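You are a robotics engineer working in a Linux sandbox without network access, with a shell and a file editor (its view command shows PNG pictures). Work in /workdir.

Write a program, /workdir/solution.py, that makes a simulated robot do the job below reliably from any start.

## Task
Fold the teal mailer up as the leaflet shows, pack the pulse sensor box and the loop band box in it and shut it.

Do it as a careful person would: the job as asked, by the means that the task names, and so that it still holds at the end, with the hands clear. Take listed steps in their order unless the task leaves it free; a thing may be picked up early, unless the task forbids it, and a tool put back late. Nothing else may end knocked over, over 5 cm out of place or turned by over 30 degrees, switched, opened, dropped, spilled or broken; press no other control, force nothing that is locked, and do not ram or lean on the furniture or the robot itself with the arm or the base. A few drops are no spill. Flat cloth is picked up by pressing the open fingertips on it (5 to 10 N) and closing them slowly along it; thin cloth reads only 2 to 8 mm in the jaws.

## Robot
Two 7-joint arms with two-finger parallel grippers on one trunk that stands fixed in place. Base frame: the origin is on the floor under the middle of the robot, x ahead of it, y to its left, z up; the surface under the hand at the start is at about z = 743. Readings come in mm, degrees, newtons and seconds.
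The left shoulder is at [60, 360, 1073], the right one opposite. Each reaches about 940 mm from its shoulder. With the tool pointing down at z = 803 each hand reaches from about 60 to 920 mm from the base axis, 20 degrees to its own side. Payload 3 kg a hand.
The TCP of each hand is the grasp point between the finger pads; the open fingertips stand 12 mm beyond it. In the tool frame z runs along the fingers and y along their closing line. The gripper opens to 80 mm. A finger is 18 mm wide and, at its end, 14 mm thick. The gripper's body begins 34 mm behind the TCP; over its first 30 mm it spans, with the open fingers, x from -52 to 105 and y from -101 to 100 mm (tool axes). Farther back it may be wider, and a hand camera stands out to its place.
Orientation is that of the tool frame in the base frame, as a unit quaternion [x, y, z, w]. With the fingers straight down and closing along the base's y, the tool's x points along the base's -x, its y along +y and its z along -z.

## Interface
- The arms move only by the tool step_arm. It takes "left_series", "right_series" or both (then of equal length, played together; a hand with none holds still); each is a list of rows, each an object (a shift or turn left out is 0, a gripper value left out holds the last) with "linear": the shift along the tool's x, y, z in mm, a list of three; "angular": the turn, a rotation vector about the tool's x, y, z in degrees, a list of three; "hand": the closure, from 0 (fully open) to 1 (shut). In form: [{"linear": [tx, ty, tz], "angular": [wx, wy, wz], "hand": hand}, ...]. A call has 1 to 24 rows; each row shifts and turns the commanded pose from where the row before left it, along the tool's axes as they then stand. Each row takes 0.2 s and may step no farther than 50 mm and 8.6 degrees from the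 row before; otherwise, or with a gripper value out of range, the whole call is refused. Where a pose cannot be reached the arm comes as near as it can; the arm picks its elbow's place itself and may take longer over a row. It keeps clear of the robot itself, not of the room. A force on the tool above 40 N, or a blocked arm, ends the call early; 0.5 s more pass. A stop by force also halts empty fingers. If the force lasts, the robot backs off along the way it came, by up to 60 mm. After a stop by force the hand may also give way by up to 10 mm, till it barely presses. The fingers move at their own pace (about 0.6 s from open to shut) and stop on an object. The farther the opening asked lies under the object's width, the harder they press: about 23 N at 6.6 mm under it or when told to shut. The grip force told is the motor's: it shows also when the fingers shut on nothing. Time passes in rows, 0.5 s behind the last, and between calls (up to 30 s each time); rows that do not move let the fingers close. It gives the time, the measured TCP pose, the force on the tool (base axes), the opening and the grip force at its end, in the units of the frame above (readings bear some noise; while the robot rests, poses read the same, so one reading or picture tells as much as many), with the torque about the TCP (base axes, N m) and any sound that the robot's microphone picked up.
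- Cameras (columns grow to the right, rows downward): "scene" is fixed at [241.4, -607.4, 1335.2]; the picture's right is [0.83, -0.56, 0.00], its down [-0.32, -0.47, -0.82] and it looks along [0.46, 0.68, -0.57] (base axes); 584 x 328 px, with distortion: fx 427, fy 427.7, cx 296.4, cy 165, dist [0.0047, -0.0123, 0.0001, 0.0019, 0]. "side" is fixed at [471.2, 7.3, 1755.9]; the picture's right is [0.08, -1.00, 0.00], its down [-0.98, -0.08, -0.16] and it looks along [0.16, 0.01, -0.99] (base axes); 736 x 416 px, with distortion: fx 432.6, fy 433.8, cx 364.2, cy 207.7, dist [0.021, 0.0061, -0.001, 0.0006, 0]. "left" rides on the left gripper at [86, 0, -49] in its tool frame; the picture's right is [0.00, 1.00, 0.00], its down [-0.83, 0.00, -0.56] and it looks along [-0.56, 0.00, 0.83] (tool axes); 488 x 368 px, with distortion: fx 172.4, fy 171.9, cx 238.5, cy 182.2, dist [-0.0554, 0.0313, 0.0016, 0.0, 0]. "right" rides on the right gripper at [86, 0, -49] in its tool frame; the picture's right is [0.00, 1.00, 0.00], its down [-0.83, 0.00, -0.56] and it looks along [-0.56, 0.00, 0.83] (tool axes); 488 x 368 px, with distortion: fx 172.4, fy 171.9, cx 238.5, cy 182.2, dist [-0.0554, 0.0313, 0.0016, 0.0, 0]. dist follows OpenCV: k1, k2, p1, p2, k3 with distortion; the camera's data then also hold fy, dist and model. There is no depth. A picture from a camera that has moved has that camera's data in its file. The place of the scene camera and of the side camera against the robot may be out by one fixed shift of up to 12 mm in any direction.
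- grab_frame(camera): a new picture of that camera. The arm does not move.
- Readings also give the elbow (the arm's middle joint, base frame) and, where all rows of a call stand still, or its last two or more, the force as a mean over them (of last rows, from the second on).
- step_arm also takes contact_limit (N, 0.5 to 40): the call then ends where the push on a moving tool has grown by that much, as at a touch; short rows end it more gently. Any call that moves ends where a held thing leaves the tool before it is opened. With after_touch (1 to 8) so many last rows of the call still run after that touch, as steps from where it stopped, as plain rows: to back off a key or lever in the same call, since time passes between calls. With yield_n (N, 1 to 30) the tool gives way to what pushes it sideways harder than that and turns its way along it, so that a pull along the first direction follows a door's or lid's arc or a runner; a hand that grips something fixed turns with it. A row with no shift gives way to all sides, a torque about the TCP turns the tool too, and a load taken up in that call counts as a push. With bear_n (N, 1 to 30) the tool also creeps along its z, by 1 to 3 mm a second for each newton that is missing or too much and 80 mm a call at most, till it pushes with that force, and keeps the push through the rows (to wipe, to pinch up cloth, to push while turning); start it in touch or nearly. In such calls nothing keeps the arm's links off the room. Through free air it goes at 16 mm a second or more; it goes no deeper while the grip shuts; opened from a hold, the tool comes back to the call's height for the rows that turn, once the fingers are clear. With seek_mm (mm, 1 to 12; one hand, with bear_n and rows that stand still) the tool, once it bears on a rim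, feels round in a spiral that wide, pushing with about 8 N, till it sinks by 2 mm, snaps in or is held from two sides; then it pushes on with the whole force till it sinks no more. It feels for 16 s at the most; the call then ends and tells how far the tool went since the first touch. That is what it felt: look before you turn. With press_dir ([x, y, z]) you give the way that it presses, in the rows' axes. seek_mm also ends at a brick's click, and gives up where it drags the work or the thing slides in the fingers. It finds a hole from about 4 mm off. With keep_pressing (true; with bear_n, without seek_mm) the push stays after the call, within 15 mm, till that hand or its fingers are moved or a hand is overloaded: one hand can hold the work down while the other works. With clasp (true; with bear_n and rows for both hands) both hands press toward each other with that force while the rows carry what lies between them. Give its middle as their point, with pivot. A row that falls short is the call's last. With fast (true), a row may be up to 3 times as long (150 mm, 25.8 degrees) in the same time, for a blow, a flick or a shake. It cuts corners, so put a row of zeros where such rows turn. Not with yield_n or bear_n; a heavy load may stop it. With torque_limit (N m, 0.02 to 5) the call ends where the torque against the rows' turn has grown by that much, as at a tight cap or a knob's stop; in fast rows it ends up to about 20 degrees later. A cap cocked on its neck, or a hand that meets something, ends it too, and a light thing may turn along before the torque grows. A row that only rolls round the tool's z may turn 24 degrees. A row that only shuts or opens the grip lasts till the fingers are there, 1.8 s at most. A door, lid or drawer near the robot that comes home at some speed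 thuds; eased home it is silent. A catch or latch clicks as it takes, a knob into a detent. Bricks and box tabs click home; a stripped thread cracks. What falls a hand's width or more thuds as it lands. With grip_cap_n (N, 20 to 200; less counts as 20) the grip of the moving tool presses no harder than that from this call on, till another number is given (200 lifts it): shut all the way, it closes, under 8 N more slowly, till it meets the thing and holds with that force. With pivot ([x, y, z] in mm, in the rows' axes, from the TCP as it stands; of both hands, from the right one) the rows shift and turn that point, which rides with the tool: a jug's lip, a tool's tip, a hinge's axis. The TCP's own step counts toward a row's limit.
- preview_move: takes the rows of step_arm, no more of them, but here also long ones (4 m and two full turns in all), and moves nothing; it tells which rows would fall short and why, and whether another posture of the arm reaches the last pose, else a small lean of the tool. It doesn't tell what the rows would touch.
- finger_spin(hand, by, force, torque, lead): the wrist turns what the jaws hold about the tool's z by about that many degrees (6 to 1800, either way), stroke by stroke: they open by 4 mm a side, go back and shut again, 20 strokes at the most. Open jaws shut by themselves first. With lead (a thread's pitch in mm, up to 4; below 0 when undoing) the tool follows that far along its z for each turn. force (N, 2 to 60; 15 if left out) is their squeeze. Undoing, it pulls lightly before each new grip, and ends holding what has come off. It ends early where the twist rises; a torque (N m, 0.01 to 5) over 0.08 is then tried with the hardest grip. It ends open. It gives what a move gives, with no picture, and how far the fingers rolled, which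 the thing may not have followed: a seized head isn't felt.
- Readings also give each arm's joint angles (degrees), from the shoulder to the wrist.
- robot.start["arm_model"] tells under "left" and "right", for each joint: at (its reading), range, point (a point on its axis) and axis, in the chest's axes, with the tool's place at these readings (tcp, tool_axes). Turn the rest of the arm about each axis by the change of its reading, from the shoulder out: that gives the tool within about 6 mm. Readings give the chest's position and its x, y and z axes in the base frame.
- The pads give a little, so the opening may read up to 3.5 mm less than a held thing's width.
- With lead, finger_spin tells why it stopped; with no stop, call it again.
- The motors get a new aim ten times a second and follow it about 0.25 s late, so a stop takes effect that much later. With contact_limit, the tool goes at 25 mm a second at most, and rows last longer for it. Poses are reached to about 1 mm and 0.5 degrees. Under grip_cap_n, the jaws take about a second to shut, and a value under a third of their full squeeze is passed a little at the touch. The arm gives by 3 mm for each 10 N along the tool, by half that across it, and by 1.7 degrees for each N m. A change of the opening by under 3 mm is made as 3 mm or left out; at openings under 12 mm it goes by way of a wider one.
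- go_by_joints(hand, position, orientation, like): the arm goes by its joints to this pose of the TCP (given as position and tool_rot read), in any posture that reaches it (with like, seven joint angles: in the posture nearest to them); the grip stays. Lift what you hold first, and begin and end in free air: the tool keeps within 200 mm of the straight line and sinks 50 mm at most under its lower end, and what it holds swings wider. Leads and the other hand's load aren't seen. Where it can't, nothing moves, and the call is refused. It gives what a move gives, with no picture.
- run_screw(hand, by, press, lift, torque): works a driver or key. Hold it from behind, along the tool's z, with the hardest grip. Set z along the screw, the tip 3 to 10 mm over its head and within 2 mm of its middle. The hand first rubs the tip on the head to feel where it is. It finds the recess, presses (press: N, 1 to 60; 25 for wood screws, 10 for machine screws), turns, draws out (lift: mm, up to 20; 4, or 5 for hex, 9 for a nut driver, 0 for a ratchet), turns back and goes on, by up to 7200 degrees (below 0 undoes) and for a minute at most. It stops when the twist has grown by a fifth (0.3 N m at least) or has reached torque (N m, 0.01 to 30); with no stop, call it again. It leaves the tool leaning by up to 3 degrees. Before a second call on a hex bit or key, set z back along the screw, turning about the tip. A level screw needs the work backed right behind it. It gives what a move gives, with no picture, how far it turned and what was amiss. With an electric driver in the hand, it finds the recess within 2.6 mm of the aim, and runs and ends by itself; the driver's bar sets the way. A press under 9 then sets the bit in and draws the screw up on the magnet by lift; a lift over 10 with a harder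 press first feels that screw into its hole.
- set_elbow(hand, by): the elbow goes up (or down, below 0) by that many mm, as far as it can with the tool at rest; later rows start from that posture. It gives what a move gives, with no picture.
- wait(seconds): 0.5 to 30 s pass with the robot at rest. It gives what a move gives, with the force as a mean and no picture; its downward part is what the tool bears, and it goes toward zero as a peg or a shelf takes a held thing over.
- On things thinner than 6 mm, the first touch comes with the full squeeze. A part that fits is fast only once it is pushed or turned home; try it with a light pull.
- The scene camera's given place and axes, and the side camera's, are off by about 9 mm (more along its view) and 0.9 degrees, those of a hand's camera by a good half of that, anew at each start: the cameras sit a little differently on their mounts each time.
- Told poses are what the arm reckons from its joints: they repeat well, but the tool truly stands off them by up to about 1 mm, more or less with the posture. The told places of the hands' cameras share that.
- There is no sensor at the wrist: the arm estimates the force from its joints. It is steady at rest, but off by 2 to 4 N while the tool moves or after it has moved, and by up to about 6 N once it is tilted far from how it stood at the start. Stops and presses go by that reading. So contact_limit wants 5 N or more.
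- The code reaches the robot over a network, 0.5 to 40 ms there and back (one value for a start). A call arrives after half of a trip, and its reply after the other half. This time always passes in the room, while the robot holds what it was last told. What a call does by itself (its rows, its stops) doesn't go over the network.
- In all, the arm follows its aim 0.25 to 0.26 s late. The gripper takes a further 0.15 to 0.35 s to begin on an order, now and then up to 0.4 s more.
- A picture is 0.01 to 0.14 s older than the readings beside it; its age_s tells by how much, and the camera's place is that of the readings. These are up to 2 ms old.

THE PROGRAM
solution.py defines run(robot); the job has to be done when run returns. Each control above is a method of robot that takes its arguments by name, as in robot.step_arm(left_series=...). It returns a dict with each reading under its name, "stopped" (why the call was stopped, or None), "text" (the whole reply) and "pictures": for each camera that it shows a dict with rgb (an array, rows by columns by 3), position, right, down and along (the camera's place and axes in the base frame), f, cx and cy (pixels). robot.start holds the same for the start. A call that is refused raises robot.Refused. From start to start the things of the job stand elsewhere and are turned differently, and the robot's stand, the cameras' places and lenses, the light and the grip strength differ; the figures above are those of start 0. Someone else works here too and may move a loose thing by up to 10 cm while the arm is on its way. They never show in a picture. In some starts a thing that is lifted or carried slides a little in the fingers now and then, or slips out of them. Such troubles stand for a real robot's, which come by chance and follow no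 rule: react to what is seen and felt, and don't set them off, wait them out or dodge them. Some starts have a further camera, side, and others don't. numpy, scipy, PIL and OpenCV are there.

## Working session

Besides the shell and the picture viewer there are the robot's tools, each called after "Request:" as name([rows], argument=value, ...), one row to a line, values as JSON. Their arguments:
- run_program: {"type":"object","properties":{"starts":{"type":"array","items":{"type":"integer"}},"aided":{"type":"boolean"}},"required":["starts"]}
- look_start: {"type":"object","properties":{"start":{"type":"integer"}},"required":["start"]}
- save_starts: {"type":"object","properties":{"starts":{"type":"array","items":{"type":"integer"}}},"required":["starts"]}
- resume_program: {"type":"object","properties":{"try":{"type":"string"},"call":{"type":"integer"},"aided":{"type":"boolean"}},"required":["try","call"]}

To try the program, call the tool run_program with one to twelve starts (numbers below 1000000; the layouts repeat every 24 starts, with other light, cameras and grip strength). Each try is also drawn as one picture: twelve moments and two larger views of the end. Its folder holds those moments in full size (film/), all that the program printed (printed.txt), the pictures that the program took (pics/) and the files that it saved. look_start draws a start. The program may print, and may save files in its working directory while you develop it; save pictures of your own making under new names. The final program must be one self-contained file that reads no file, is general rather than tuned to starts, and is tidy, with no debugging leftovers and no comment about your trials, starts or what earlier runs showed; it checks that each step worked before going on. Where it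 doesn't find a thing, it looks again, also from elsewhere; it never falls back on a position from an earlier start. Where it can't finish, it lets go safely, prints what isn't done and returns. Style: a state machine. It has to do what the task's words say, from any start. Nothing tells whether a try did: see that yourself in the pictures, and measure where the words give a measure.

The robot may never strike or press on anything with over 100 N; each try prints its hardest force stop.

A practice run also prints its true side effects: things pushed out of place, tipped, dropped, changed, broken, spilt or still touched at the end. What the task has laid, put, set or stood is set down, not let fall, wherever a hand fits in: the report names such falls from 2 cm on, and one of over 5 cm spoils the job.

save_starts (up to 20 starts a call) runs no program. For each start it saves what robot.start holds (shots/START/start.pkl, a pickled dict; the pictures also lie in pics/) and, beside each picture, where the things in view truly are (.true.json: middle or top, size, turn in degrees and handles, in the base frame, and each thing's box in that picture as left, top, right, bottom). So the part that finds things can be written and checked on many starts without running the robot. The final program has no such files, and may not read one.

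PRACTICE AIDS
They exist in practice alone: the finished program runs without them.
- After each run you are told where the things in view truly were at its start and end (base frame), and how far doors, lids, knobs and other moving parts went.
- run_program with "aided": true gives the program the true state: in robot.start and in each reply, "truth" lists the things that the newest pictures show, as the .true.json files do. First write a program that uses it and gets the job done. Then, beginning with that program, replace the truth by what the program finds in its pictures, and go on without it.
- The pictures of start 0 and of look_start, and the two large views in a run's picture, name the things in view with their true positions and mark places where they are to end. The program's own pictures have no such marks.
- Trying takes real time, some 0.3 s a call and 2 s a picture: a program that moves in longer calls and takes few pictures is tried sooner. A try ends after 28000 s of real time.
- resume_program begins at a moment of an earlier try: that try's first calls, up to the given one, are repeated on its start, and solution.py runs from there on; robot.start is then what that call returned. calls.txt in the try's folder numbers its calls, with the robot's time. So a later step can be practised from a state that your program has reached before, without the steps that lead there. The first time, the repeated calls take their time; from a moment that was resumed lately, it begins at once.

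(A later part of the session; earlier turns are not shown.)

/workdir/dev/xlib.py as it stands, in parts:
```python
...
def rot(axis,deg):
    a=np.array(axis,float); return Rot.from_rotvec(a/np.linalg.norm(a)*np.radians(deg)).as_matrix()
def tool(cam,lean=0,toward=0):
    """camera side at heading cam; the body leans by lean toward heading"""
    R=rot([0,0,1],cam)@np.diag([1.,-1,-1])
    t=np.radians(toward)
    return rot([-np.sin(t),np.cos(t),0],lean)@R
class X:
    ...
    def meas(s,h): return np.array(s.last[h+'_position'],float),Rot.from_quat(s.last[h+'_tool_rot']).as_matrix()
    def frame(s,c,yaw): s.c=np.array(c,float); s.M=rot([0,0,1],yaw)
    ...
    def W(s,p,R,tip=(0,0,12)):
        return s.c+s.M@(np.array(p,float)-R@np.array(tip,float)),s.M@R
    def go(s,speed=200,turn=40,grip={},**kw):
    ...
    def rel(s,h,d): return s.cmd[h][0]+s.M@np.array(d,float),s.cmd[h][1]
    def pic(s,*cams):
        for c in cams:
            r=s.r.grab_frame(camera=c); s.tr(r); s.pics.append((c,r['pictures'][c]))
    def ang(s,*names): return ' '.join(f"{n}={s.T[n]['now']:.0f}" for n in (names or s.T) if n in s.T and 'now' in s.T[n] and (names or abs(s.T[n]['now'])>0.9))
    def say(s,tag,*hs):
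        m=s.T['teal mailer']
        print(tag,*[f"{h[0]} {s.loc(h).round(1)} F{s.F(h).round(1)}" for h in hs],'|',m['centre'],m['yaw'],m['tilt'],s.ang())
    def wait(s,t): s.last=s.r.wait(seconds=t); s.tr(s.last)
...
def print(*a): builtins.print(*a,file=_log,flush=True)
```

Request:
run_program(starts=[0], aided=true)

```text
start 0: the program ran to its end; ended at 36 s after 31 calls; force stops 0; side effects: member box is still touched; picture: runs/006_start0/film.png
truly, at the start (base frame, mm): teal mailer middle [568.0, 10.0, 745.0], turned -70.0 degrees; pulse sensor box middle [747.0, 370.0, 752.0], turned -172.0 degrees; teal mailer inside top [572.0, 12.0, 746.0], turned -70.0 degrees; loop band box middle [621.0, -292.0, 752.0], turned -76.0 degrees; teal mailer right front ear middle [527.0, -131.0, 745.0], turned to -0.0 degrees (shut 90.0, open 0.0); teal mailer right outer wall middle [611.0, -111.0, 745.0], turned to -0.0 degrees (shut 90.0, open 0.0); teal mailer right wall top middle [622.0, -143.0, 745.0], turned to 0.0 degrees (shut 90.0, open 0.0); teal mailer left inner wall middle [502.0, 195.0, 745.0], turned to 0.0 degrees (shut 90.0, open 0.0); teal mailer right inner wall middle [633.0, -174.0, 745.0], turned to 0.0 degrees (shut 90.0, open 0.0); teal mailer front wall middle [486.0, -18.0, 745.0], turned to 0.0 degrees (shut 90.0, open 0.0); teal mailer left wall top middle [514.0, 164.0, 745.0], turned to 0.0 degrees (shut 90.0, open 0.0); teal mailer left outer wall middle [525.0, 132.0, 745.0], turned to -0.0 degrees (shut 90.0, open 0.0); teal mailer left front ear middle [447.0, 95.0, 745.0], turned to -0.0 degrees (shut 90.0, open 0.0); teal mailer right back ear middle [689.0, -74.0, 745.0], turned to 0.0 degrees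 (shut 90.0, open 0.0); teal mailer left back ear middle [609.0, 152.0, 745.0], turned to 0.0 degrees (shut 90.0, open 0.0); teal mailer back wall middle [650.0, 40.0, 745.0], turned to -0.0 degrees (shut 90.0, open 0.0)
truly, at the end (base frame, mm): teal mailer middle [572.0, 10.0, 745.0], turned -70.0 degrees; pulse sensor box middle [747.0, 370.0, 752.0], turned -172.0 degrees; teal mailer inside top [575.0, 12.0, 746.0], turned -70.0 degrees; loop band box middle [621.0, -292.0, 752.0], turned -76.0 degrees; teal mailer back wall middle [654.0, 40.0, 745.0], turned to 0.0 degrees (shut 90.0, open 0.0); teal mailer front wall middle [490.0, -19.0, 746.0], turned to 1.3 degrees (shut 90.0, open 0.0); teal mailer right front ear middle [532.0, -131.0, 746.0], turned to 0.0 degrees (shut 90.0, open 0.0); teal mailer left back ear middle [611.0, 152.0, 745.0], turned to 0.0 degrees (shut 90.0, open 0.0); teal mailer left outer wall middle [528.0, 132.0, 745.0], turned to 0.0 degrees (shut 90.0, open 0.0); teal mailer lid middle [734.0, 69.0, 745.0], turned to -0.0 degrees (shut 90.0, open 0.0); teal mailer right back ear middle [693.0, -73.0, 745.0], turned to 0.0 degrees (shut 90.0, open 0.0); teal mailer right outer wall middle [616.0, -111.0, 745.0], turned to 0.0 degrees (shut 90.0, open 0.0); teal mailer left wall top middle [516.0, 164.0, 745.0], turned to -0.0 degrees (shut 90.0, open 0.0); teal mailer left front ear middle [450.0, 94.0, 746.0], turned to 0.0 degrees (shut 90.0, open 0.0); teal mailer left lid wing middle [697.0, 172.0, 745.0], turned to 0.0 degrees (shut 90.0, open 0.0); teal mailer right wall top middle [627.0, -143.0, 745.0], turned to -0.0 degrees (shut 90.0, open 0.0)
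truly, parts that move: teal mailer right front ear turns from 90 (shut) to 0 (open) degrees: -0 at the start, -0 to -0 on the way, 0 at the end; teal mailer right outer wall turns from 90 (shut) to 0 (open) degrees: -0 at the start, -0 to -0 on the way, 0 at the end; teal mailer right wall top turns from 90 (shut) to 0 (open) degrees: 0 at the start, 0 to 0 on the way, -0 at the end; teal mailer left inner wall turns from 90 (shut) to 0 (open) degrees: 0 at the start, 0 to 0 on the way, 0 at the end; teal mailer right inner wall turns from 90 (shut) to 0 (open) degrees: 0 at the start, 0 to 0 on the way, 0 at the end; teal mailer front wall turns from 90 (shut) to 0 (open) degrees: 0 at the start, 0 to 1.7 on the way, 1.3 at the end; teal mailer left wall top turns from 90 (shut) to 0 (open) degrees: 0 at the start, 0 to 0 on the way, -0 at the end; teal mailer left outer wall turns from 90 (shut) to 0 (open) degrees: -0 at the start, -0 to -0 on the way, 0 at the end
```

```bash
cd /workdir; dev/log
```

```text
/workdir/runs/006_start0
touch l [-9.5 37.6 16.9] F[-5.1 -3.8 16.4] r [  29.1 -131.3   13.1] F[-0.5  1.   0.5] | [568.0, 10.0, 745.0] -70.0 0 
in l [-9.5 37.6 16.9] F[-5.3 -3.9 16.6] r [  29.6 -129.1   13. ] F[-1.4 -0.4  1.7] | [568.0, 10.0, 745.0] -70.0 0 
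in l [-9.5 37.6 16.9] F[-5.  -3.7 16. ] r [  29.7 -127.3   13.3] F[-1. -1.  0.] | [568.0, 10.0, 745.0] -70.0 0 
in l [-9.3 37.7 16.9] F[-4.9 -3.7 16. ] r [  29.9 -126.    12.8] F[-0.8 -2.9  0.8] | [568.0, 10.0, 745.0] -70.0 0 
in l [-9.  39.  17.1] F[-2.3 -2.4 11.2] r [  29.7 -124.6   12.7] F[-0.7 -3.7  0.4] | [570.0, 10.0, 745.0] -70.0 0 
in l [-8.6 40.  17. ] F[-1.8 -0.8 12.6] r [  29.7 -122.7   12.7] F[ 0.3 -4.6  0.2] | [572.0, 11.0, 745.0] -70.0 0 
a3 r [  29.7 -122.7   14.5] F[-0.4 -3.7 -1.9] | [572.0, 11.0, 745.0] -70.0 0 front wall=2
a6 r [  29.8 -120.8   18.1] F[-1.7  0.6 -0.2] | [572.0, 11.0, 745.0] -70.0 0 front wall=1
a9 r [  29.7 -121.1   20.6] F[-1.1 -0.   1.1] | [572.0, 11.0, 745.0] -70.0 0 front wall=1
a12 r [  29.1 -120.1   23.6] F[ 0.   0.  -0.4] | [572.0, 11.0, 745.0] -70.0 0 front wall=1
a15 r [  29.5 -119.    25.7] F[-1.3 -0.6 -0.6] | [572.0, 11.0, 745.0] -70.0 0 front wall=1
a20 r [  29.5 -117.5   29.9] F[-1.1  1.3 -0.9] | [572.0, 11.0, 745.0] -70.0 0 front wall=1
a30 r [  30.2 -113.9   38.2] F[-0.6 -1.1  1. ] | [572.0, 11.0, 745.0] -70.0 0 front wall=1
a40 r [  29.7 -108.2   44.9] F[0.3 0.3 0.4] | [572.0, 11.0, 745.0] -70.0 0 front wall=1
  ! right hand out of reach, approached as far as the arm can: row 1 (row 1: the arm would meet the other arm; short by 7.0 mm and 0.0 degrees)
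v-95 r [  29.7 -108.4   45.1] F[0.5 0.4 0.4] | [572.0, 11.0, 745.0] -70.0 0 front wall=1
back | [572.0, 11.0, 745.0] -70.0 0 front wall=1
  ! right hand out of reach, approached as far as the arm can: row 3 (row 3: the arm would meet the other arm; short by 9.0 mm and 0.0 degrees)
v-80 r [  29.6 -109.3   42.1] F[-0.8 -2.2 -0.3] | [572.0, 11.0, 745.0] -70.0 0 front wall=1
back | [572.0, 11.0, 745.0] -70.0 0 front wall=1
  ! right hand out of reach, approached as far as the arm can: row 3 (row 3: the arm would meet the other arm; short by 10.0 mm and 0.0 degrees)
v-65 r [  30.4 -107.2   42.2] F[ 0.5 -0.1  0.8] | [572.0, 10.0, 745.0] -70.0 0 front wall=1
back | [572.0, 10.0, 745.0] -70.0 0 front wall=1
  ! right hand out of reach, approached as far as the arm can: row 3 (row 3: the arm would meet the other arm; short by 9.0 mm and 0.0 degrees)
v-50 r [  30.1 -107.1   41.9] F[ 0.3 -1.   0.9] | [572.0, 10.0, 745.0] -70.0 0 front wall=1
back | [572.0, 10.0, 745.0] -70.0 0 front wall=1
10s | [572.0, 10.0, 745.0] -70.0 0 front wall=1
```

```bash
cd /workdir; cat > dev/e1.py <<'E'
def run(robot):
    x=X(robot); x.frame([567.8,10.5,743],-70.45)
    RL=tool(90)
    x.go(left=x.W([-100,80,200],tool(170)))
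    x.go(left=x.W([0,42,25],RL))
    x.go(left=x.W([0,42,0.5],RL),speed=20); x.say('touch','left')
    x.frame([510,0,743],-90)
    x.go(left=x.W([0,42,0.5],RL),speed=40,turn=15); x.say('dragged','left')
    x.go(left=x.W([0,42,20],RL)); x.say('up','left')
    m=x.T['teal mailer']; x.frame([*m['centre'][:2],743],m['yaw'])
    RL=tool(90,15,90)
    RR=tool(-90,45,-90)
    x.go(left=x.W([-10,42,20],RL),right=x.W([0,-150,60],RR,(-9,0,12)))
    x.go(right=x.W([0,-135,-15],RR,(-9,0,12)))
    x.go(left=x.W([-10,42,0],RL),right=x.W([0,-103,-15],RR,(-9,0,12)),speed=30); x.say('hold','left','right')
    def at(a,r=45): return x.W([0,-56.4-r*np.cos(np.radians(a))-1.5*np.sin(np.radians(a)),1.5+r*np.sin(np.radians(a))-1.5*np.cos(np.radians(a))],RR,(-9,0,12))
    x.pic('scene','side','right')
    a0=-10
    for a in (20,45,70,90,110,130):
        x.go(right=[at(b) for b in range(a0,a+1,5)],speed=60); x.say(f'to {a}','right')
        a0=max(-10,a-100)
        x.go(right=[at(b) for b in range(a,a0-1,-10)],speed=60); x.say(f'back','right')
        x.wait(5); x.say('5s')
    x.wait(30); x.say('30s')
    x.pic('scene','left','right')
E
cat dev/xlib.py dev/e1.py > solution.py
```

```text
(no output)
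```

Request:
run_program(starts=[0], aided=true)

```text
start 0: the program ran to its end; ended at 121 s after 35 calls; force stops 0; side effects: member box is still touched; picture: runs/007_start0/film.png
truly, at the start (base frame, mm): teal mailer middle [568.0, 10.0, 745.0], turned -70.0 degrees; pulse sensor box middle [747.0, 370.0, 752.0], turned -172.0 degrees; teal mailer inside top [572.0, 12.0, 746.0], turned -70.0 degrees; loop band box middle [621.0, -292.0, 752.0], turned -76.0 degrees; teal mailer right front ear middle [527.0, -131.0, 745.0], turned to -0.0 degrees (shut 90.0, open 0.0); teal mailer right outer wall middle [611.0, -111.0, 745.0], turned to -0.0 degrees (shut 90.0, open 0.0); teal mailer right wall top middle [622.0, -143.0, 745.0], turned to 0.0 degrees (shut 90.0, open 0.0); teal mailer left inner wall middle [502.0, 195.0, 745.0], turned to 0.0 degrees (shut 90.0, open 0.0); teal mailer right inner wall middle [633.0, -174.0, 745.0], turned to 0.0 degrees (shut 90.0, open 0.0); teal mailer front wall middle [486.0, -18.0, 745.0], turned to 0.0 degrees (shut 90.0, open 0.0); teal mailer left wall top middle [514.0, 164.0, 745.0], turned to 0.0 degrees (shut 90.0, open 0.0); teal mailer left outer wall middle [525.0, 132.0, 745.0], turned to -0.0 degrees (shut 90.0, open 0.0); teal mailer left front ear middle [447.0, 95.0, 745.0], turned to -0.0 degrees (shut 90.0, open 0.0); teal mailer right back ear middle [689.0, -74.0, 745.0], turned to 0.0 degrees (shut 90.0, open 0.0); teal mailer left back ear middle [609.0, 152.0, 745.0], turned to 0.0 degrees (shut 90.0, open 0.0); teal mailer back wall middle [650.0, 40.0, 745.0], turned to -0.0 degrees (shut 90.0, open 0.0)
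truly, at the end (base frame, mm): teal mailer middle [552.0, 4.0, 745.0], turned -76.0 degrees; pulse sensor box middle [747.0, 370.0, 752.0], turned -172.0 degrees; teal mailer inside top [556.0, 4.0, 746.0], turned -76.0 degrees; loop band box middle [621.0, -292.0, 752.0], turned -76.0 degrees; teal mailer front wall middle [469.0, -17.0, 754.0], turned to 17.1 degrees (shut 90.0, open 0.0); teal mailer back wall middle [636.0, 24.0, 747.0], turned to 3.0 degrees (shut 90.0, open 0.0); teal mailer left outer wall middle [521.0, 129.0, 745.0], turned to 0.7 degrees (shut 90.0, open 0.0); teal mailer left back ear middle [606.0, 140.0, 747.0], turned to 0.1 degrees (shut 90.0, open 0.0); teal mailer right front ear middle [498.0, -133.0, 754.0], turned to 0.0 degrees (shut 90.0, open 0.0); teal mailer left front ear middle [441.0, 100.0, 754.0], turned to 0.0 degrees (shut 90.0, open 0.0); teal mailer right outer wall middle [582.0, -122.0, 745.0], turned to 0.6 degrees (shut 90.0, open 0.0); teal mailer right back ear middle [663.0, -93.0, 747.0], turned to 0.1 degrees (shut 90.0, open 0.0); teal mailer lid middle [719.0, 45.0, 751.0], turned to 0.0 degrees (shut 90.0, open 0.0); teal mailer left wall top middle [513.0, 162.0, 746.0], turned to -0.0 degrees (shut 90.0, open 0.0); teal mailer right wall top middle [590.0, -155.0, 746.0], turned to -0.0 degrees (shut 90.0, open 0.0); teal mailer left lid wing middle [694.0, 151.0, 751.0], turned to 0.1 degrees (shut 90.0, open 0.0)
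truly, parts that move: teal mailer right front ear turns from 90 (shut) to 0 (open) degrees: -0 at the start, -0 to -0 on the way, 0 at the end; teal mailer right outer wall turns from 90 (shut) to 0 (open) degrees: -0 at the start, -0 to 2.7 on the way, 0.6 at the end; teal mailer right wall top turns from 90 (shut) to 0 (open) degrees: 0 at the start, 0 to 0 on the way, -0 at the end; teal mailer left inner wall turns from 90 (shut) to 0 (open) degrees: 0 at the start, 0 to 0 on the way, 0 at the end; teal mailer right inner wall turns from 90 (shut) to 0 (open) degrees: 0 at the start, 0 to 0 on the way, 0 at the end; teal mailer front wall turns from 90 (shut) to 0 (open) degrees: 0 at the start, 0 to 36.7 on the way, 17.1 at the end; teal mailer left wall top turns from 90 (shut) to 0 (open) degrees: 0 at the start, 0 to 0 on the way, -0 at the end; teal mailer left outer wall turns from 90 (shut) to 0 (open) degrees: -0 at the start, -0 to 2.7 on the way, 0.7 at the end
```

```bash
cd /workdir; dev/log
```

```text
/workdir/runs/007_start0
touch l [ 1.  42.5 16. ] F[-0.9  1.1  5.9] | [569.0, 10.0, 745.0] -71.0 0 
dragged l [ 0.3 43.5 16. ] F[-1.5  2.5  7. ] | [532.0, -2.0, 745.0] -77.0 0 
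up l [-0.2 41.8 31.6] F[-0.5 -2.  -2.5] | [532.0, -2.0, 745.0] -77.0 0 
  ! right hand out of reach, approached as far as the arm can: row 4 (row 4: the arm would meet the other arm; short by 38.0 mm and 6.0 degrees)
hold l [-7.6 44.4 17.6] F[-2.4 -4.5 12.9] r [   1.  -121.2  -12.9] F[ 0.6 -7.3 -0.4] | [533.0, -2.0, 745.0] -77.0 0 
to 20 r [ 1.000e-01 -1.161e+02  1.710e+01] F[-1.1 -2.9 -0.2] | [536.0, -1.0, 752.0] -77.0 7 right outer wall=1 front wall=5 left outer wall=1 back wall=7
back r [   0.8 -117.2    4.8] F[-2.2 -1.4 29.9] | [536.0, -1.0, 748.0] -77.0 3 front wall=4 back wall=3
5s | [536.0, -1.0, 748.0] -77.0 3 front wall=4 back wall=3
to 45 r [   0.2 -108.4   34.9] F[ -0.  -10.8   2.2] | [539.0, 0.0, 756.0] -77.0 11 right outer wall=2 front wall=10 left outer wall=2 back wall=11
back r [   0.8 -116.9    5.8] F[-3.9 -1.2 23.6] | [537.0, 0.0, 748.0] -77.0 3 front wall=5 back wall=3
5s | [537.0, 0.0, 748.0] -77.0 3 front wall=5 back wall=3
to 70 r [ -0.2 -90.   45. ] F[ 0.2 -2.8 -0.7] | [540.0, 1.0, 753.0] -77.0 9 right outer wall=2 front wall=37 left outer wall=2 back wall=8
back r [   0.6 -117.3    4.8] F[-2.3 -1.2 28.8] | [537.0, 0.0, 745.0] -77.0 0 front wall=16
5s | [537.0, 0.0, 745.0] -77.0 0 front wall=16
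to 90 r [  0.7 -74.2  47.4] F[-1.  -2.7 -2.1] | [540.0, 1.0, 760.0] -77.0 16 right outer wall=2 front wall=33 left outer wall=2 back wall=16
back r [   0.9 -116.7    5.1] F[-2.8 -2.1 28.6] | [537.0, 0.0, 745.0] -77.0 0 front wall=17 back wall=1
5s | [537.0, 0.0, 745.0] -77.0 0 front wall=17 back wall=1
to 110 r [ -0.1 -64.7  46.6] F[  2.3 -20.8   3.7] | [547.0, 3.0, 761.0] -76.0 16 right outer wall=3 front wall=32 left outer wall=3 back wall=16
back r [   0.7 -116.1    9.9] F[0.6 1.9 2.6] | [539.0, 0.0, 745.0] -76.0 0 front wall=18 back wall=3
5s | [539.0, 0.0, 745.0] -76.0 0 front wall=18 back wall=3
to 130 r [ -0.8 -51.8  39.2] F[  1.2 -25.6   2. ] | [560.0, 7.0, 757.0] -76.0 13 right outer wall=2 front wall=36 left outer wall=2 back wall=13
back r [   0.9 -111.4   24.4] F[1.  0.7 1.8] | [552.0, 4.0, 745.0] -76.0 0 front wall=17 back wall=3
5s | [552.0, 4.0, 745.0] -76.0 0 front wall=17 back wall=3
30s | [552.0, 4.0, 745.0] -76.0 0 front wall=17 back wall=3
```

```bash
cd /workdir; cat > dev/e1.py <<'E'
def run(robot):
    x=X(robot); x.frame([567.8,10.5,743],-70.45)
    x.go(right=(np.array([450,-350,1050.]),tool(180)))
    for lean,deep,tipx in ((0,2,0),(0,6,0),(20,3,9),(35,3,9),(-20,3,-9),(10,3,9)):
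        m=x.T['teal mailer']; x.frame([*m['centre'][:2],743],m['yaw'])
        R=tool(-90,lean,90); tip=(-tipx,0,12)
        x.go(left=x.W([0,30,25],R,tip))
        x.go(left=x.W([0,30,-3],R,tip),speed=15,contact_limit=5); 
        p,Rm=x.meas('left'); print('lean',lean,'tip z',(p+Rm@np.array(tip))[2]-743)
        x.go(left=x.rel('left',[0,0,-deep])); x.say('press','left')
        x.go(left=x.rel('left',[-30,0,0]),speed=30); x.say('u-30','left')
        x.go(left=x.rel('left',[30,0,0]),speed=30); x.say('u+30','left')
        x.go(left=x.rel('left',[0,30,0]),speed=30); x.say('v+30','left')
        x.go(left=x.rel('left',[0,-30,0]),speed=30); x.say('v-30','left')
        p,R=x.cmd['left']
        x.go(left=(p,rot([0,0,1],20)@R),turn=15); x.say('turn+20','left')
        x.go(left=(p,R),turn=15); x.say('turn-20','left')
        x.go(left=x.rel('left',[0,0,30]))
E
cat dev/xlib.py dev/e1.py > solution.py
```

```text
(no output)
```

Request:
run_program(starts=[0], aided=true)

```text
start 0: the program ran to its end; ended at 96 s after 61 calls; force stops 0; side effects: none; picture: runs/008_start0/film.png
truly, at the start (base frame, mm): teal mailer middle [568.0, 10.0, 745.0], turned -70.0 degrees; pulse sensor box middle [747.0, 370.0, 752.0], turned -172.0 degrees; teal mailer inside top [572.0, 12.0, 746.0], turned -70.0 degrees; loop band box middle [621.0, -292.0, 752.0], turned -76.0 degrees; teal mailer right front ear middle [527.0, -131.0, 745.0], turned to -0.0 degrees (shut 90.0, open 0.0); teal mailer right outer wall middle [611.0, -111.0, 745.0], turned to -0.0 degrees (shut 90.0, open 0.0); teal mailer right wall top middle [622.0, -143.0, 745.0], turned to 0.0 degrees (shut 90.0, open 0.0); teal mailer left inner wall middle [502.0, 195.0,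 745.0], turned to 0.0 degrees (shut 90.0, open 0.0); teal mailer right inner wall middle [633.0, -174.0, 745.0], turned to 0.0 degrees (shut 90.0, open 0.0); teal mailer front wall middle [486.0, -18.0, 745.0], turned to 0.0 degrees (shut 90.0, open 0.0); teal mailer left wall top middle [514.0, 164.0, 745.0], turned to 0.0 degrees (shut 90.0, open 0.0); teal mailer left outer wall middle [525.0, 132.0, 745.0], turned to -0.0 degrees (shut 90.0, open 0.0); teal mailer left front ear middle [447.0, 95.0, 745.0], turned to -0.0 degrees (shut 90.0, open 0.0); teal mailer right back ear middle [689.0, -74.0, 745.0], turned to 0.0 degrees (shut 90.0, open 0.0); teal mailer left back ear middle [609.0, 152.0, 745.0], turned to 0.0 degrees (shut 90.0, open 0.0); teal mailer back wall middle [650.0, 40.0, 745.0], turned to -0.0 degrees (shut 90.0, open 0.0)
truly, at the end (base frame, mm): teal mailer middle [567.0, -3.0, 745.0], turned -70.0 degrees; pulse sensor box middle [747.0, 370.0, 752.0], turned -172.0 degrees; teal mailer inside top [571.0, -1.0, 747.0], turned -70.0 degrees; loop band box middle [621.0, -292.0, 752.0], turned -76.0 degrees; teal mailer back wall middle [649.0, 27.0, 745.0], turned to 0.0 degrees (shut 90.0, open 0.0); teal mailer front wall middle [485.0, -32.0, 745.0], turned to 0.0 degrees (shut 90.0, open 0.0); teal mailer left outer wall middle [523.0, 119.0, 745.0], turned to 0.0 degrees (shut 90.0, open 0.0); teal mailer left back ear middle [606.0, 139.0, 745.0], turned to 0.0 degrees (shut 90.0, open 0.0); teal mailer right outer wall middle [611.0, -124.0, 745.0], turned to 0.0 degrees (shut 90.0, open 0.0); teal mailer right back ear middle [688.0, -86.0, 745.0], turned to 0.0 degrees (shut 90.0, open 0.0); teal mailer lid middle [729.0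, 56.0, 745.0], turned to 0.0 degrees (shut 90.0, open 0.0); teal mailer left front ear middle [445.0, 81.0, 745.0], turned to 0.0 degrees (shut 90.0, open 0.0); teal mailer left wall top middle [511.0, 151.0, 745.0], turned to -0.0 degrees (shut 90.0, open 0.0); teal mailer right front ear middle [527.0, -144.0, 745.0], turned to 0.0 degrees (shut 90.0, open 0.0); teal mailer right wall top middle [622.0, -156.0, 745.0], turned to 0.0 degrees (shut 90.0, open 0.0); teal mailer left lid wing middle [692.0, 159.0, 745.0], turned to 0.0 degrees (shut 90.0, open 0.0)
truly, parts that move: teal mailer right front ear turns from 90 (shut) to 0 (open) degrees: -0 at the start, -0 to -0 on the way, 0 at the end; teal mailer right outer wall turns from 90 (shut) to 0 (open) degrees: -0 at the start, -0 to -0 on the way, 0 at the end; teal mailer right wall top turns from 90 (shut) to 0 (open) degrees: 0 at the start, 0 to 0 on the way, 0 at the end; teal mailer left inner wall turns from 90 (shut) to 0 (open) degrees: 0 at the start, 0 to 0 on the way, -0 at the end; teal mailer right inner wall turns from 90 (shut) to 0 (open) degrees: 0 at the start, 0 to 0 on the way, 0 at the end; teal mailer front wall turns from 90 (shut) to 0 (open) degrees: 0 at the start, 0 to 0 on the way, 0 at the end; teal mailer left wall top turns from 90 (shut) to 0 (open) degrees: 0 at the start, 0 to 0 on the way, -0 at the end; teal mailer left outer wall turns from 90 (shut) to 0 (open) degrees: -0 at the start, -0 to -0 on the way, 0 at the end
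```

```bash
cd /workdir; dev/log | grep -v stopped
```

```text
/workdir/runs/008_start0
lean 0 tip z 4.000023979593379
press l [ 0.6 30.2 16. ] F[-1.7 -1.3  5.2] | [568.0, 10.0, 745.0] -70.0 0 
u-30 l [-29.9  29.7  15.8] F[ 2.5 -0.9  4.2] | [565.0, 21.0, 745.0] -71.0 0 
u+30 l [-0.1 29.8 16. ] F[-2.9 -0.9  5. ] | [570.0, 10.0, 745.0] -71.0 0 
v+30 l [-0.1 59.7 15.8] F[-0.7 -5.8  8.7] | [586.0, 14.0, 745.0] -70.0 0 
v-30 l [-0.3 30.5 15.9] F[-0.4  2.7  4.5] | [571.0, 9.0, 745.0] -70.0 0 
turn+20 l [ 0.3 29.7 15.9] F[-2.4  0.1  7. ] | [570.0, 7.0, 745.0] -68.0 0 
turn-20 l [ 0.3 29.7 15.9] F[-1.3 -1.2  6.9] | [568.0, 7.0, 745.0] -70.0 0 
lean 0 tip z 3.7000000000000455
press l [-0.4 29.8 16. ] F[-3.4 -2.5 10.3] | [568.0, 7.0, 745.0] -70.0 0 
u-30 l [-27.8  30.   15.8] F[ 3.2 -2.8  9.6] | [563.0, 23.0, 745.0] -71.0 0 
u+30 l [-1.3 31.1 15.9] F[-6.  -0.3 11.1] | [569.0, 10.0, 745.0] -71.0 0 
v+30 l [ 0.8 58.2 15.8] F[-1.9 -6.  12.7] | [589.0, 15.0, 745.0] -71.0 0 
v-30 l [ 0.  32.5 15.6] F[1.4 4.7 9.1] | [568.0, 8.0, 745.0] -71.0 0 
turn+20 l [-0.1 31.3 16. ] F[-3.1  1.8  9.4] | [565.0, 3.0, 745.0] -67.0 0 
turn-20 l [ 0.5 31.1 15.8] F[-1.4 -2.4  9.9] | [566.0, 6.0, 745.0] -71.0 0 
lean 20 tip z 3.757863091257491
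press l [-0.4 26.1 17.9] F[-2.  -2.8  6.8] | [566.0, 6.0, 745.0] -71.0 0 
u-30 l [-29.9  26.7  18.1] F[ 1.4 -0.5  5.8] | [561.0, 21.0, 745.0] -71.0 0 
u+30 l [-1.8 26.8 18. ] F[-6.3  1.1  7.3] | [567.0, 6.0, 745.0] -71.0 0 
v+30 l [-0.7 54.8 18.1] F[-0.9 -3.6  8.1] | [585.0, 10.0, 745.0] -71.0 0 
v-30 l [-1.1 28.  18.1] F[-1.9  4.   7.6] | [567.0, 4.0, 745.0] -70.0 0 
turn+20 l [-0.8 26.2 18.1] F[-2.6 -2.5  9.2] | [564.0, 2.0, 745.0] -69.0 0 
turn-20 l [-1.1 26.4 18.2] F[-2.5 -1.7  7.4] | [565.0, 3.0, 745.0] -71.0 0 
lean 35 tip z 3.8097123122665835
press l [ 0.1 30.1 18.7] F[ 0.3 -0.2  6.3] | [565.0, 3.0, 745.0] -71.0 0 
u-30 l [-29.2  30.   18.7] F[ 2.2 -0.4  4.6] | [559.0, 19.0, 745.0] -71.0 0 
u+30 l [-0.9 30.7 18.4] F[-4.   1.6  7.5] | [565.0, 3.0, 745.0] -71.0 0 
v+30 l [ 0.4 58.5 18.7] F[ 0.6 -4.9  8.4] | [584.0, 9.0, 745.0] -71.0 0 
v-30 l [-0.5 32.  18.7] F[-0.5  3.8  7.4] | [567.0, 3.0, 745.0] -70.0 0 
turn+20 l [-0.6 30.3 18.5] F[-2.  -1.2  8.8] | [565.0, 0.0, 745.0] -68.0 0 
turn-20 l [-0.  30.3 18.5] F[-3.4 -0.9  9.1] | [565.0, 2.0, 745.0] -70.0 0 
lean -20 tip z 3.8638521261956384
press l [-0.1 33.1 18.1] F[-1.2 -0.9  6.3] | [565.0, 2.0, 745.0] -70.0 0 
u-30 l [-29.3  32.9  18. ] F[2.4 1.3 5.5] | [560.0, 17.0, 745.0] -71.0 0 
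u+30 l [-1.2 33.4 18.1] F[-4.1  0.5  6.7] | [566.0, 2.0, 745.0] -71.0 0 
v+30 l [ 0.2 62.1 18. ] F[-1.1 -4.6  8.4] | [584.0, 7.0, 745.0] -71.0 0 
v-30 l [-0.1 34.5 18.1] F[-1.1  4.6  7.3] | [567.0, 0.0, 745.0] -71.0 0 
turn+20 l [-0.9 33.7 18.2] F[1.4 1.  7. ] | [567.0, -2.0, 745.0] -69.0 0 
turn-20 l [-0.2 33.2 18.2] F[0.9 0.7 7.1] | [566.0, -1.0, 745.0] -70.0 0 
lean 10 tip z 3.8441803533715984
press l [-0.  23.6 17.1] F[-2.4 -2.8  6.9] | [566.0, -1.0, 745.0] -70.0 0 
u-30 l [-29.6  23.9  17.1] F[ 1.9 -0.8  4.7] | [561.0, 14.0, 745.0] -71.0 0 
u+30 l [-1.2 24.8 17.2] F[-4.6 -0.7  7.7] | [567.0, -1.0, 745.0] -70.0 0 
v+30 l [-0.3 52.4 17.1] F[-1.9 -3.1  7.8] | [586.0, 5.0, 745.0] -70.0 0 
v-30 l [-1.  26.2 17.2] F[0.7 2.9 6.9] | [570.0, -1.0, 745.0] -70.0 0 
turn+20 l [-1.1 25.  17.1] F[0.4 1.7 6.9] | [566.0, -3.0, 745.0] -68.0 0 
turn-20 l [-0.7 24.1 17.1] F[-0.9  0.4  8.8] | [567.0, -3.0, 745.0] -70.0 0 
```

```bash
cd /workdir
cat > dev/cam.py <<'E'
import pickle,numpy as np,cv2,json,glob
def proj(p,X):
    d=X-p['position'];z=d@p['along'];z=np.where(z>1,z,np.nan);x=d@p['right']/z;y=d@p['down']/z
    k1,k2,p1,p2,k3=p['dist'];r2=x*x+y*y;g=1+k1*r2+k2*r2*r2
    g=np.where(r2<3.5,g,np.nan)
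    return p['cx']+p['f']*(x*g+2*p1*x*y+p2*(r2+2*x*x)),p['cy']+p['fy']*(y*g+p1*(r2+2*y*y)+2*p2*x*y)
def truth(s):
    T={}
    for f in glob.glob(f'/workdir/shots/{s}/pics/*.true.json'):
        for t in json.load(open(f))['things']: T[t['name']]=t
    return T
def start(s): return pickle.load(open(f'/workdir/shots/{s}/start.pkl','rb'))
E
cat > dev/o2.py <<'E'
from cam import *
ims=[]
for s in range(24):
    st=start(s);z=truth(s)['teal mailer']['foot_top_z'][0]
    Y,Xx=np.meshgrid(np.arange(800,-800,-3.6),np.arange(1200,300,-3.6))
    X=np.dstack([Xx,Y,0*Y+z])
    c='side' if s not in(6,10,13,17) else 'scene'
    p=st['pictures'][c];x,y=proj(p,X)
    im=cv2.remap(p['rgb'][...,::-1].copy(),np.nan_to_num(x,nan=-9).astype('f'),np.nan_to_num(y,nan=-9).astype('f'),cv2.INTER_LINEAR)
    for g in(450,900): r=int((1200-g)/3.6);cv2.line(im,(0,r),(500,r),(0,0,255),1)
    cv2.line(im,(222,0),(222,300),(0,0,255),1)
    cv2.putText(im,str(s),(5,25),0,0.8,(0,255,255),2);ims.append(im)
cv2.imwrite('../view/a.png',np.vstack([np.hstack(ims[i*4:i*4+4]) for i in range(6)]))
E
cd dev; python3 o2.py
```

```text
(no output)
```

View /workdir/view/a.png

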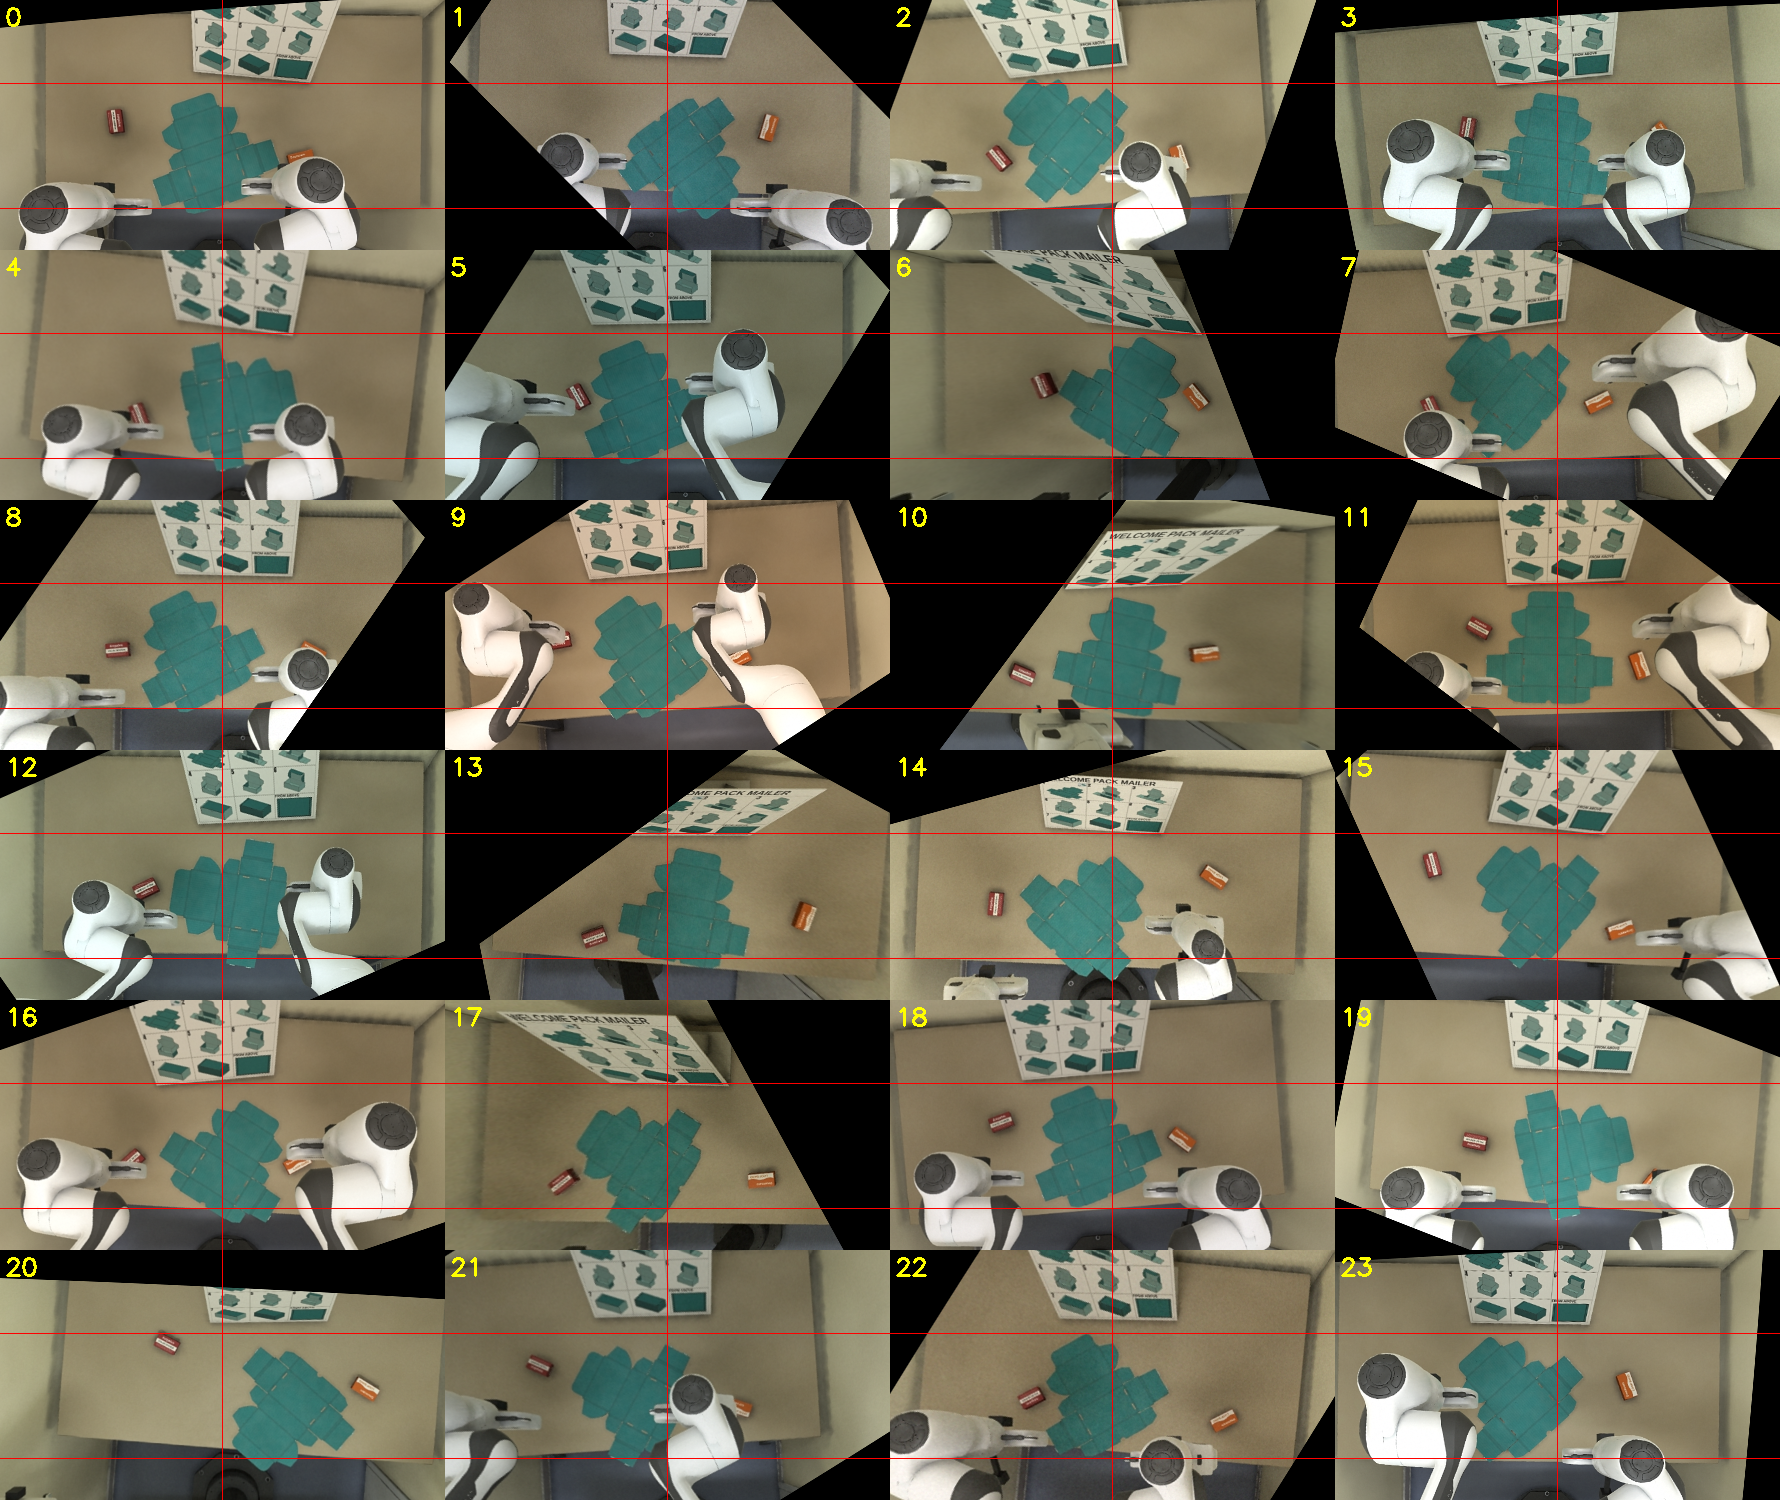

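```bash
cd /workdir; cat > dev/e1.py <<'E'
def run(robot):
    x=X(robot); Z=732
    def fr():
        m=x.T['teal mailer']; x.frame([*m['centre'][:2],Z],m['yaw'])
    fr()
    RL=RR=tool(-90)
    x.go(left=x.W([-190,70,30],RL),right=x.W([190,70,30],RR),grip={'left':0,'right':0})
    x.go(left=x.W([-190,70,0.8],RL),right=x.W([190,70,0.8],RR),speed=40)
    x.go(left=x.W([-190,-8,0.8],RL),right=x.W([190,-8,0.8],RR),speed=40); x.say('pushed','left','right')
    x.go(left=x.W([-190,-5,60],RL),right=x.W([190,-5,60],RR))
    fr()
    def at(a,r=50):
        return x.W([35,-56.4-r*np.cos(np.radians(a)),1.5+r*np.sin(np.radians(a))],tool(0,90-a,-90),(0,0,0))
    x.go(left=x.W([-280,-40,130],tool(180,40,180)),right=x.W([35,-150,120],tool(0,20,-90)),grip={'left':80,'right':40})
    x.go(right=at(0,90)); x.say('pre','right'); print(x.last['right_joint angles'])
    x.go(right=at(0),speed=50); x.say('in','right')
    x.pic('scene','left','right')
    a0=0
    for a in (30,60,90,110,125):
        x.go(grip={'right':0}); print(x.last['right_gripper_width'],x.last['right_grip_force'])
        x.go(right=[at(b) for b in np.linspace(a0,a,10)],speed=60); x.say(f'to {a}','right'); print(x.last['right_wrist_torque'])
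        x.go(grip={'right':80}); 
        x.go(right=[at(b) for b in np.linspace(a,a*.6,5)],speed=60)
        x.say('free'); x.wait(5); x.say('5s')
        a0=x.T['front wall']['now']; fr()
        x.go(right=at(a0),grip={'right':30})
    x.wait(30); x.say('30s')
    x.pic('scene','left','right')
E
cat dev/xlib.py dev/e1.py > solution.py
```

```text
(no output)
```

Request:
run_program(starts=[11], aided=true)

```text
start 11: the program ran to its end; ended at 115 s after 44 calls; force stops 4, the hardest at 59 N; side effects: member box front is still touched; picture: runs/009_start11/film.png
truly, at the start (base frame, mm): teal mailer middle [584.0, 38.0, 733.0], turned -91.0 degrees; pulse sensor box middle [731.0, 289.0, 741.0], turned -118.0 degrees; teal mailer inside top [588.0, 38.0, 735.0], turned -91.0 degrees; loop band box middle [602.0, -280.0, 740.0], turned 21.0 degrees; teal mailer left inner wall middle [586.0, 234.0, 733.0], turned to 0.0 degrees (shut 90.0, open 0.0); teal mailer right inner wall middle [581.0, -158.0, 733.0], turned to 0.0 degrees (shut 90.0, open 0.0); teal mailer left front ear middle [500.0, 159.0, 733.0], turned to -0.0 degrees (shut 90.0, open 0.0); teal mailer left wall top middle [586.0, 201.0, 733.0], turned to 0.0 degrees (shut 90.0, open 0.0); teal mailer left outer wall middle [585.0, 167.0, 733.0], turned to -0.0 degrees (shut 90.0, open 0.0); teal mailer right wall top middle [582.0, -125.0, 733.0], turned to 0.0 degrees (shut 90.0, open 0.0); teal mailer right outer wall middle [582.0, -91.0, 733.0], turned to -0.0 degrees (shut 90.0, open 0.0); teal mailer right back ear middle [668.0, -83.0, 733.0], turned to 0.0 degrees (shut 90.0, open 0.0); teal mailer left back ear middle [671.0, 157.0, 733.0], turned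 to 0.0 degrees (shut 90.0, open 0.0); teal mailer right lid wing middle [756.0, -74.0, 733.0], turned to 0.0 degrees (shut 90.0, open 0.0); teal mailer right front ear middle [497.0, -81.0, 733.0], turned to -0.0 degrees (shut 90.0, open 0.0); teal mailer front wall middle [497.0, 39.0, 733.0], turned to 0.0 degrees (shut 90.0, open 0.0)
truly, at the end (base frame, mm): teal mailer middle [557.0, 50.0, 733.0], turned -90.0 degrees; pulse sensor box middle [731.0, 289.0, 741.0], turned -118.0 degrees; teal mailer inside top [561.0, 50.0, 735.0], turned -90.0 degrees; loop band box middle [602.0, -280.0, 740.0], turned 21.0 degrees; teal mailer front wall middle [470.0, 49.0, 733.0], turned to -0.0 degrees (shut 90.0, open 0.0); teal mailer right front ear middle [472.0, -71.0, 733.0], turned to 0.1 degrees (shut 90.0, open 0.0); teal mailer right outer wall middle [558.0, -79.0, 733.0], turned to 0.0 degrees (shut 90.0, open 0.0); teal mailer right wall top middle [558.0, -113.0, 733.0], turned to -0.0 degrees (shut 90.0, open 0.0); teal mailer left front ear middle [470.0, 169.0, 733.0], turned to 0.3 degrees (shut 90.0, open 0.0); teal mailer left inner wall middle [555.0, 246.0, 733.0], turned to 0.0 degrees (shut 90.0, open 0.0); teal mailer right inner wall middle [558.0, -146.0, 733.0], turned to 0.0 degrees (shut 90.0, open 0.0); teal mailer back wall middle [644.0, 51.0, 733.0], turned to -0.0 degrees (shut 90.0, open 0.0); teal mailer left outer wall middle [556.0, 179.0, 733.0], turned to 0.0 degrees (shut 90.0, open 0.0); teal mailer left wall top middle [555.0, 213.0, 733.0], turned to -0.0 degrees (shut 90.0, open 0.0); teal mailer right back ear middle [643.0, -69.0, 733.0], turned to 0.1 degrees (shut 90.0, open 0.0); teal mailer left back ear middle [641.0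, 170.0, 733.0], turned to 0.1 degrees (shut 90.0, open 0.0)
truly, parts that move: teal mailer left inner wall turns from 90 (shut) to 0 (open) degrees: 0 at the start, 0 to 0 on the way, 0 at the end; teal mailer right inner wall turns from 90 (shut) to 0 (open) degrees: 0 at the start, 0 to 0 on the way, 0 at the end; teal mailer left front ear turns from 90 (shut) to 0 (open) degrees: -0 at the start, -0 to 0.3 on the way, 0.3 at the end; teal mailer left wall top turns from 90 (shut) to 0 (open) degrees: 0 at the start, -0.1 to 0 on the way, -0 at the end; teal mailer left outer wall turns from 90 (shut) to 0 (open) degrees: -0 at the start, -0 to 0.2 on the way, 0 at the end; teal mailer right wall top turns from 90 (shut) to 0 (open) degrees: 0 at the start, 0 to 0 on the way, -0 at the end; teal mailer right outer wall turns from 90 (shut) to 0 (open) degrees: -0 at the start, -0 to 0.1 on the way, 0 at the end; teal mailer right back ear turns from 90 (shut) to 0 (open) degrees: 0 at the start, 0 to 0.1 on the way, 0.1 at the end
```

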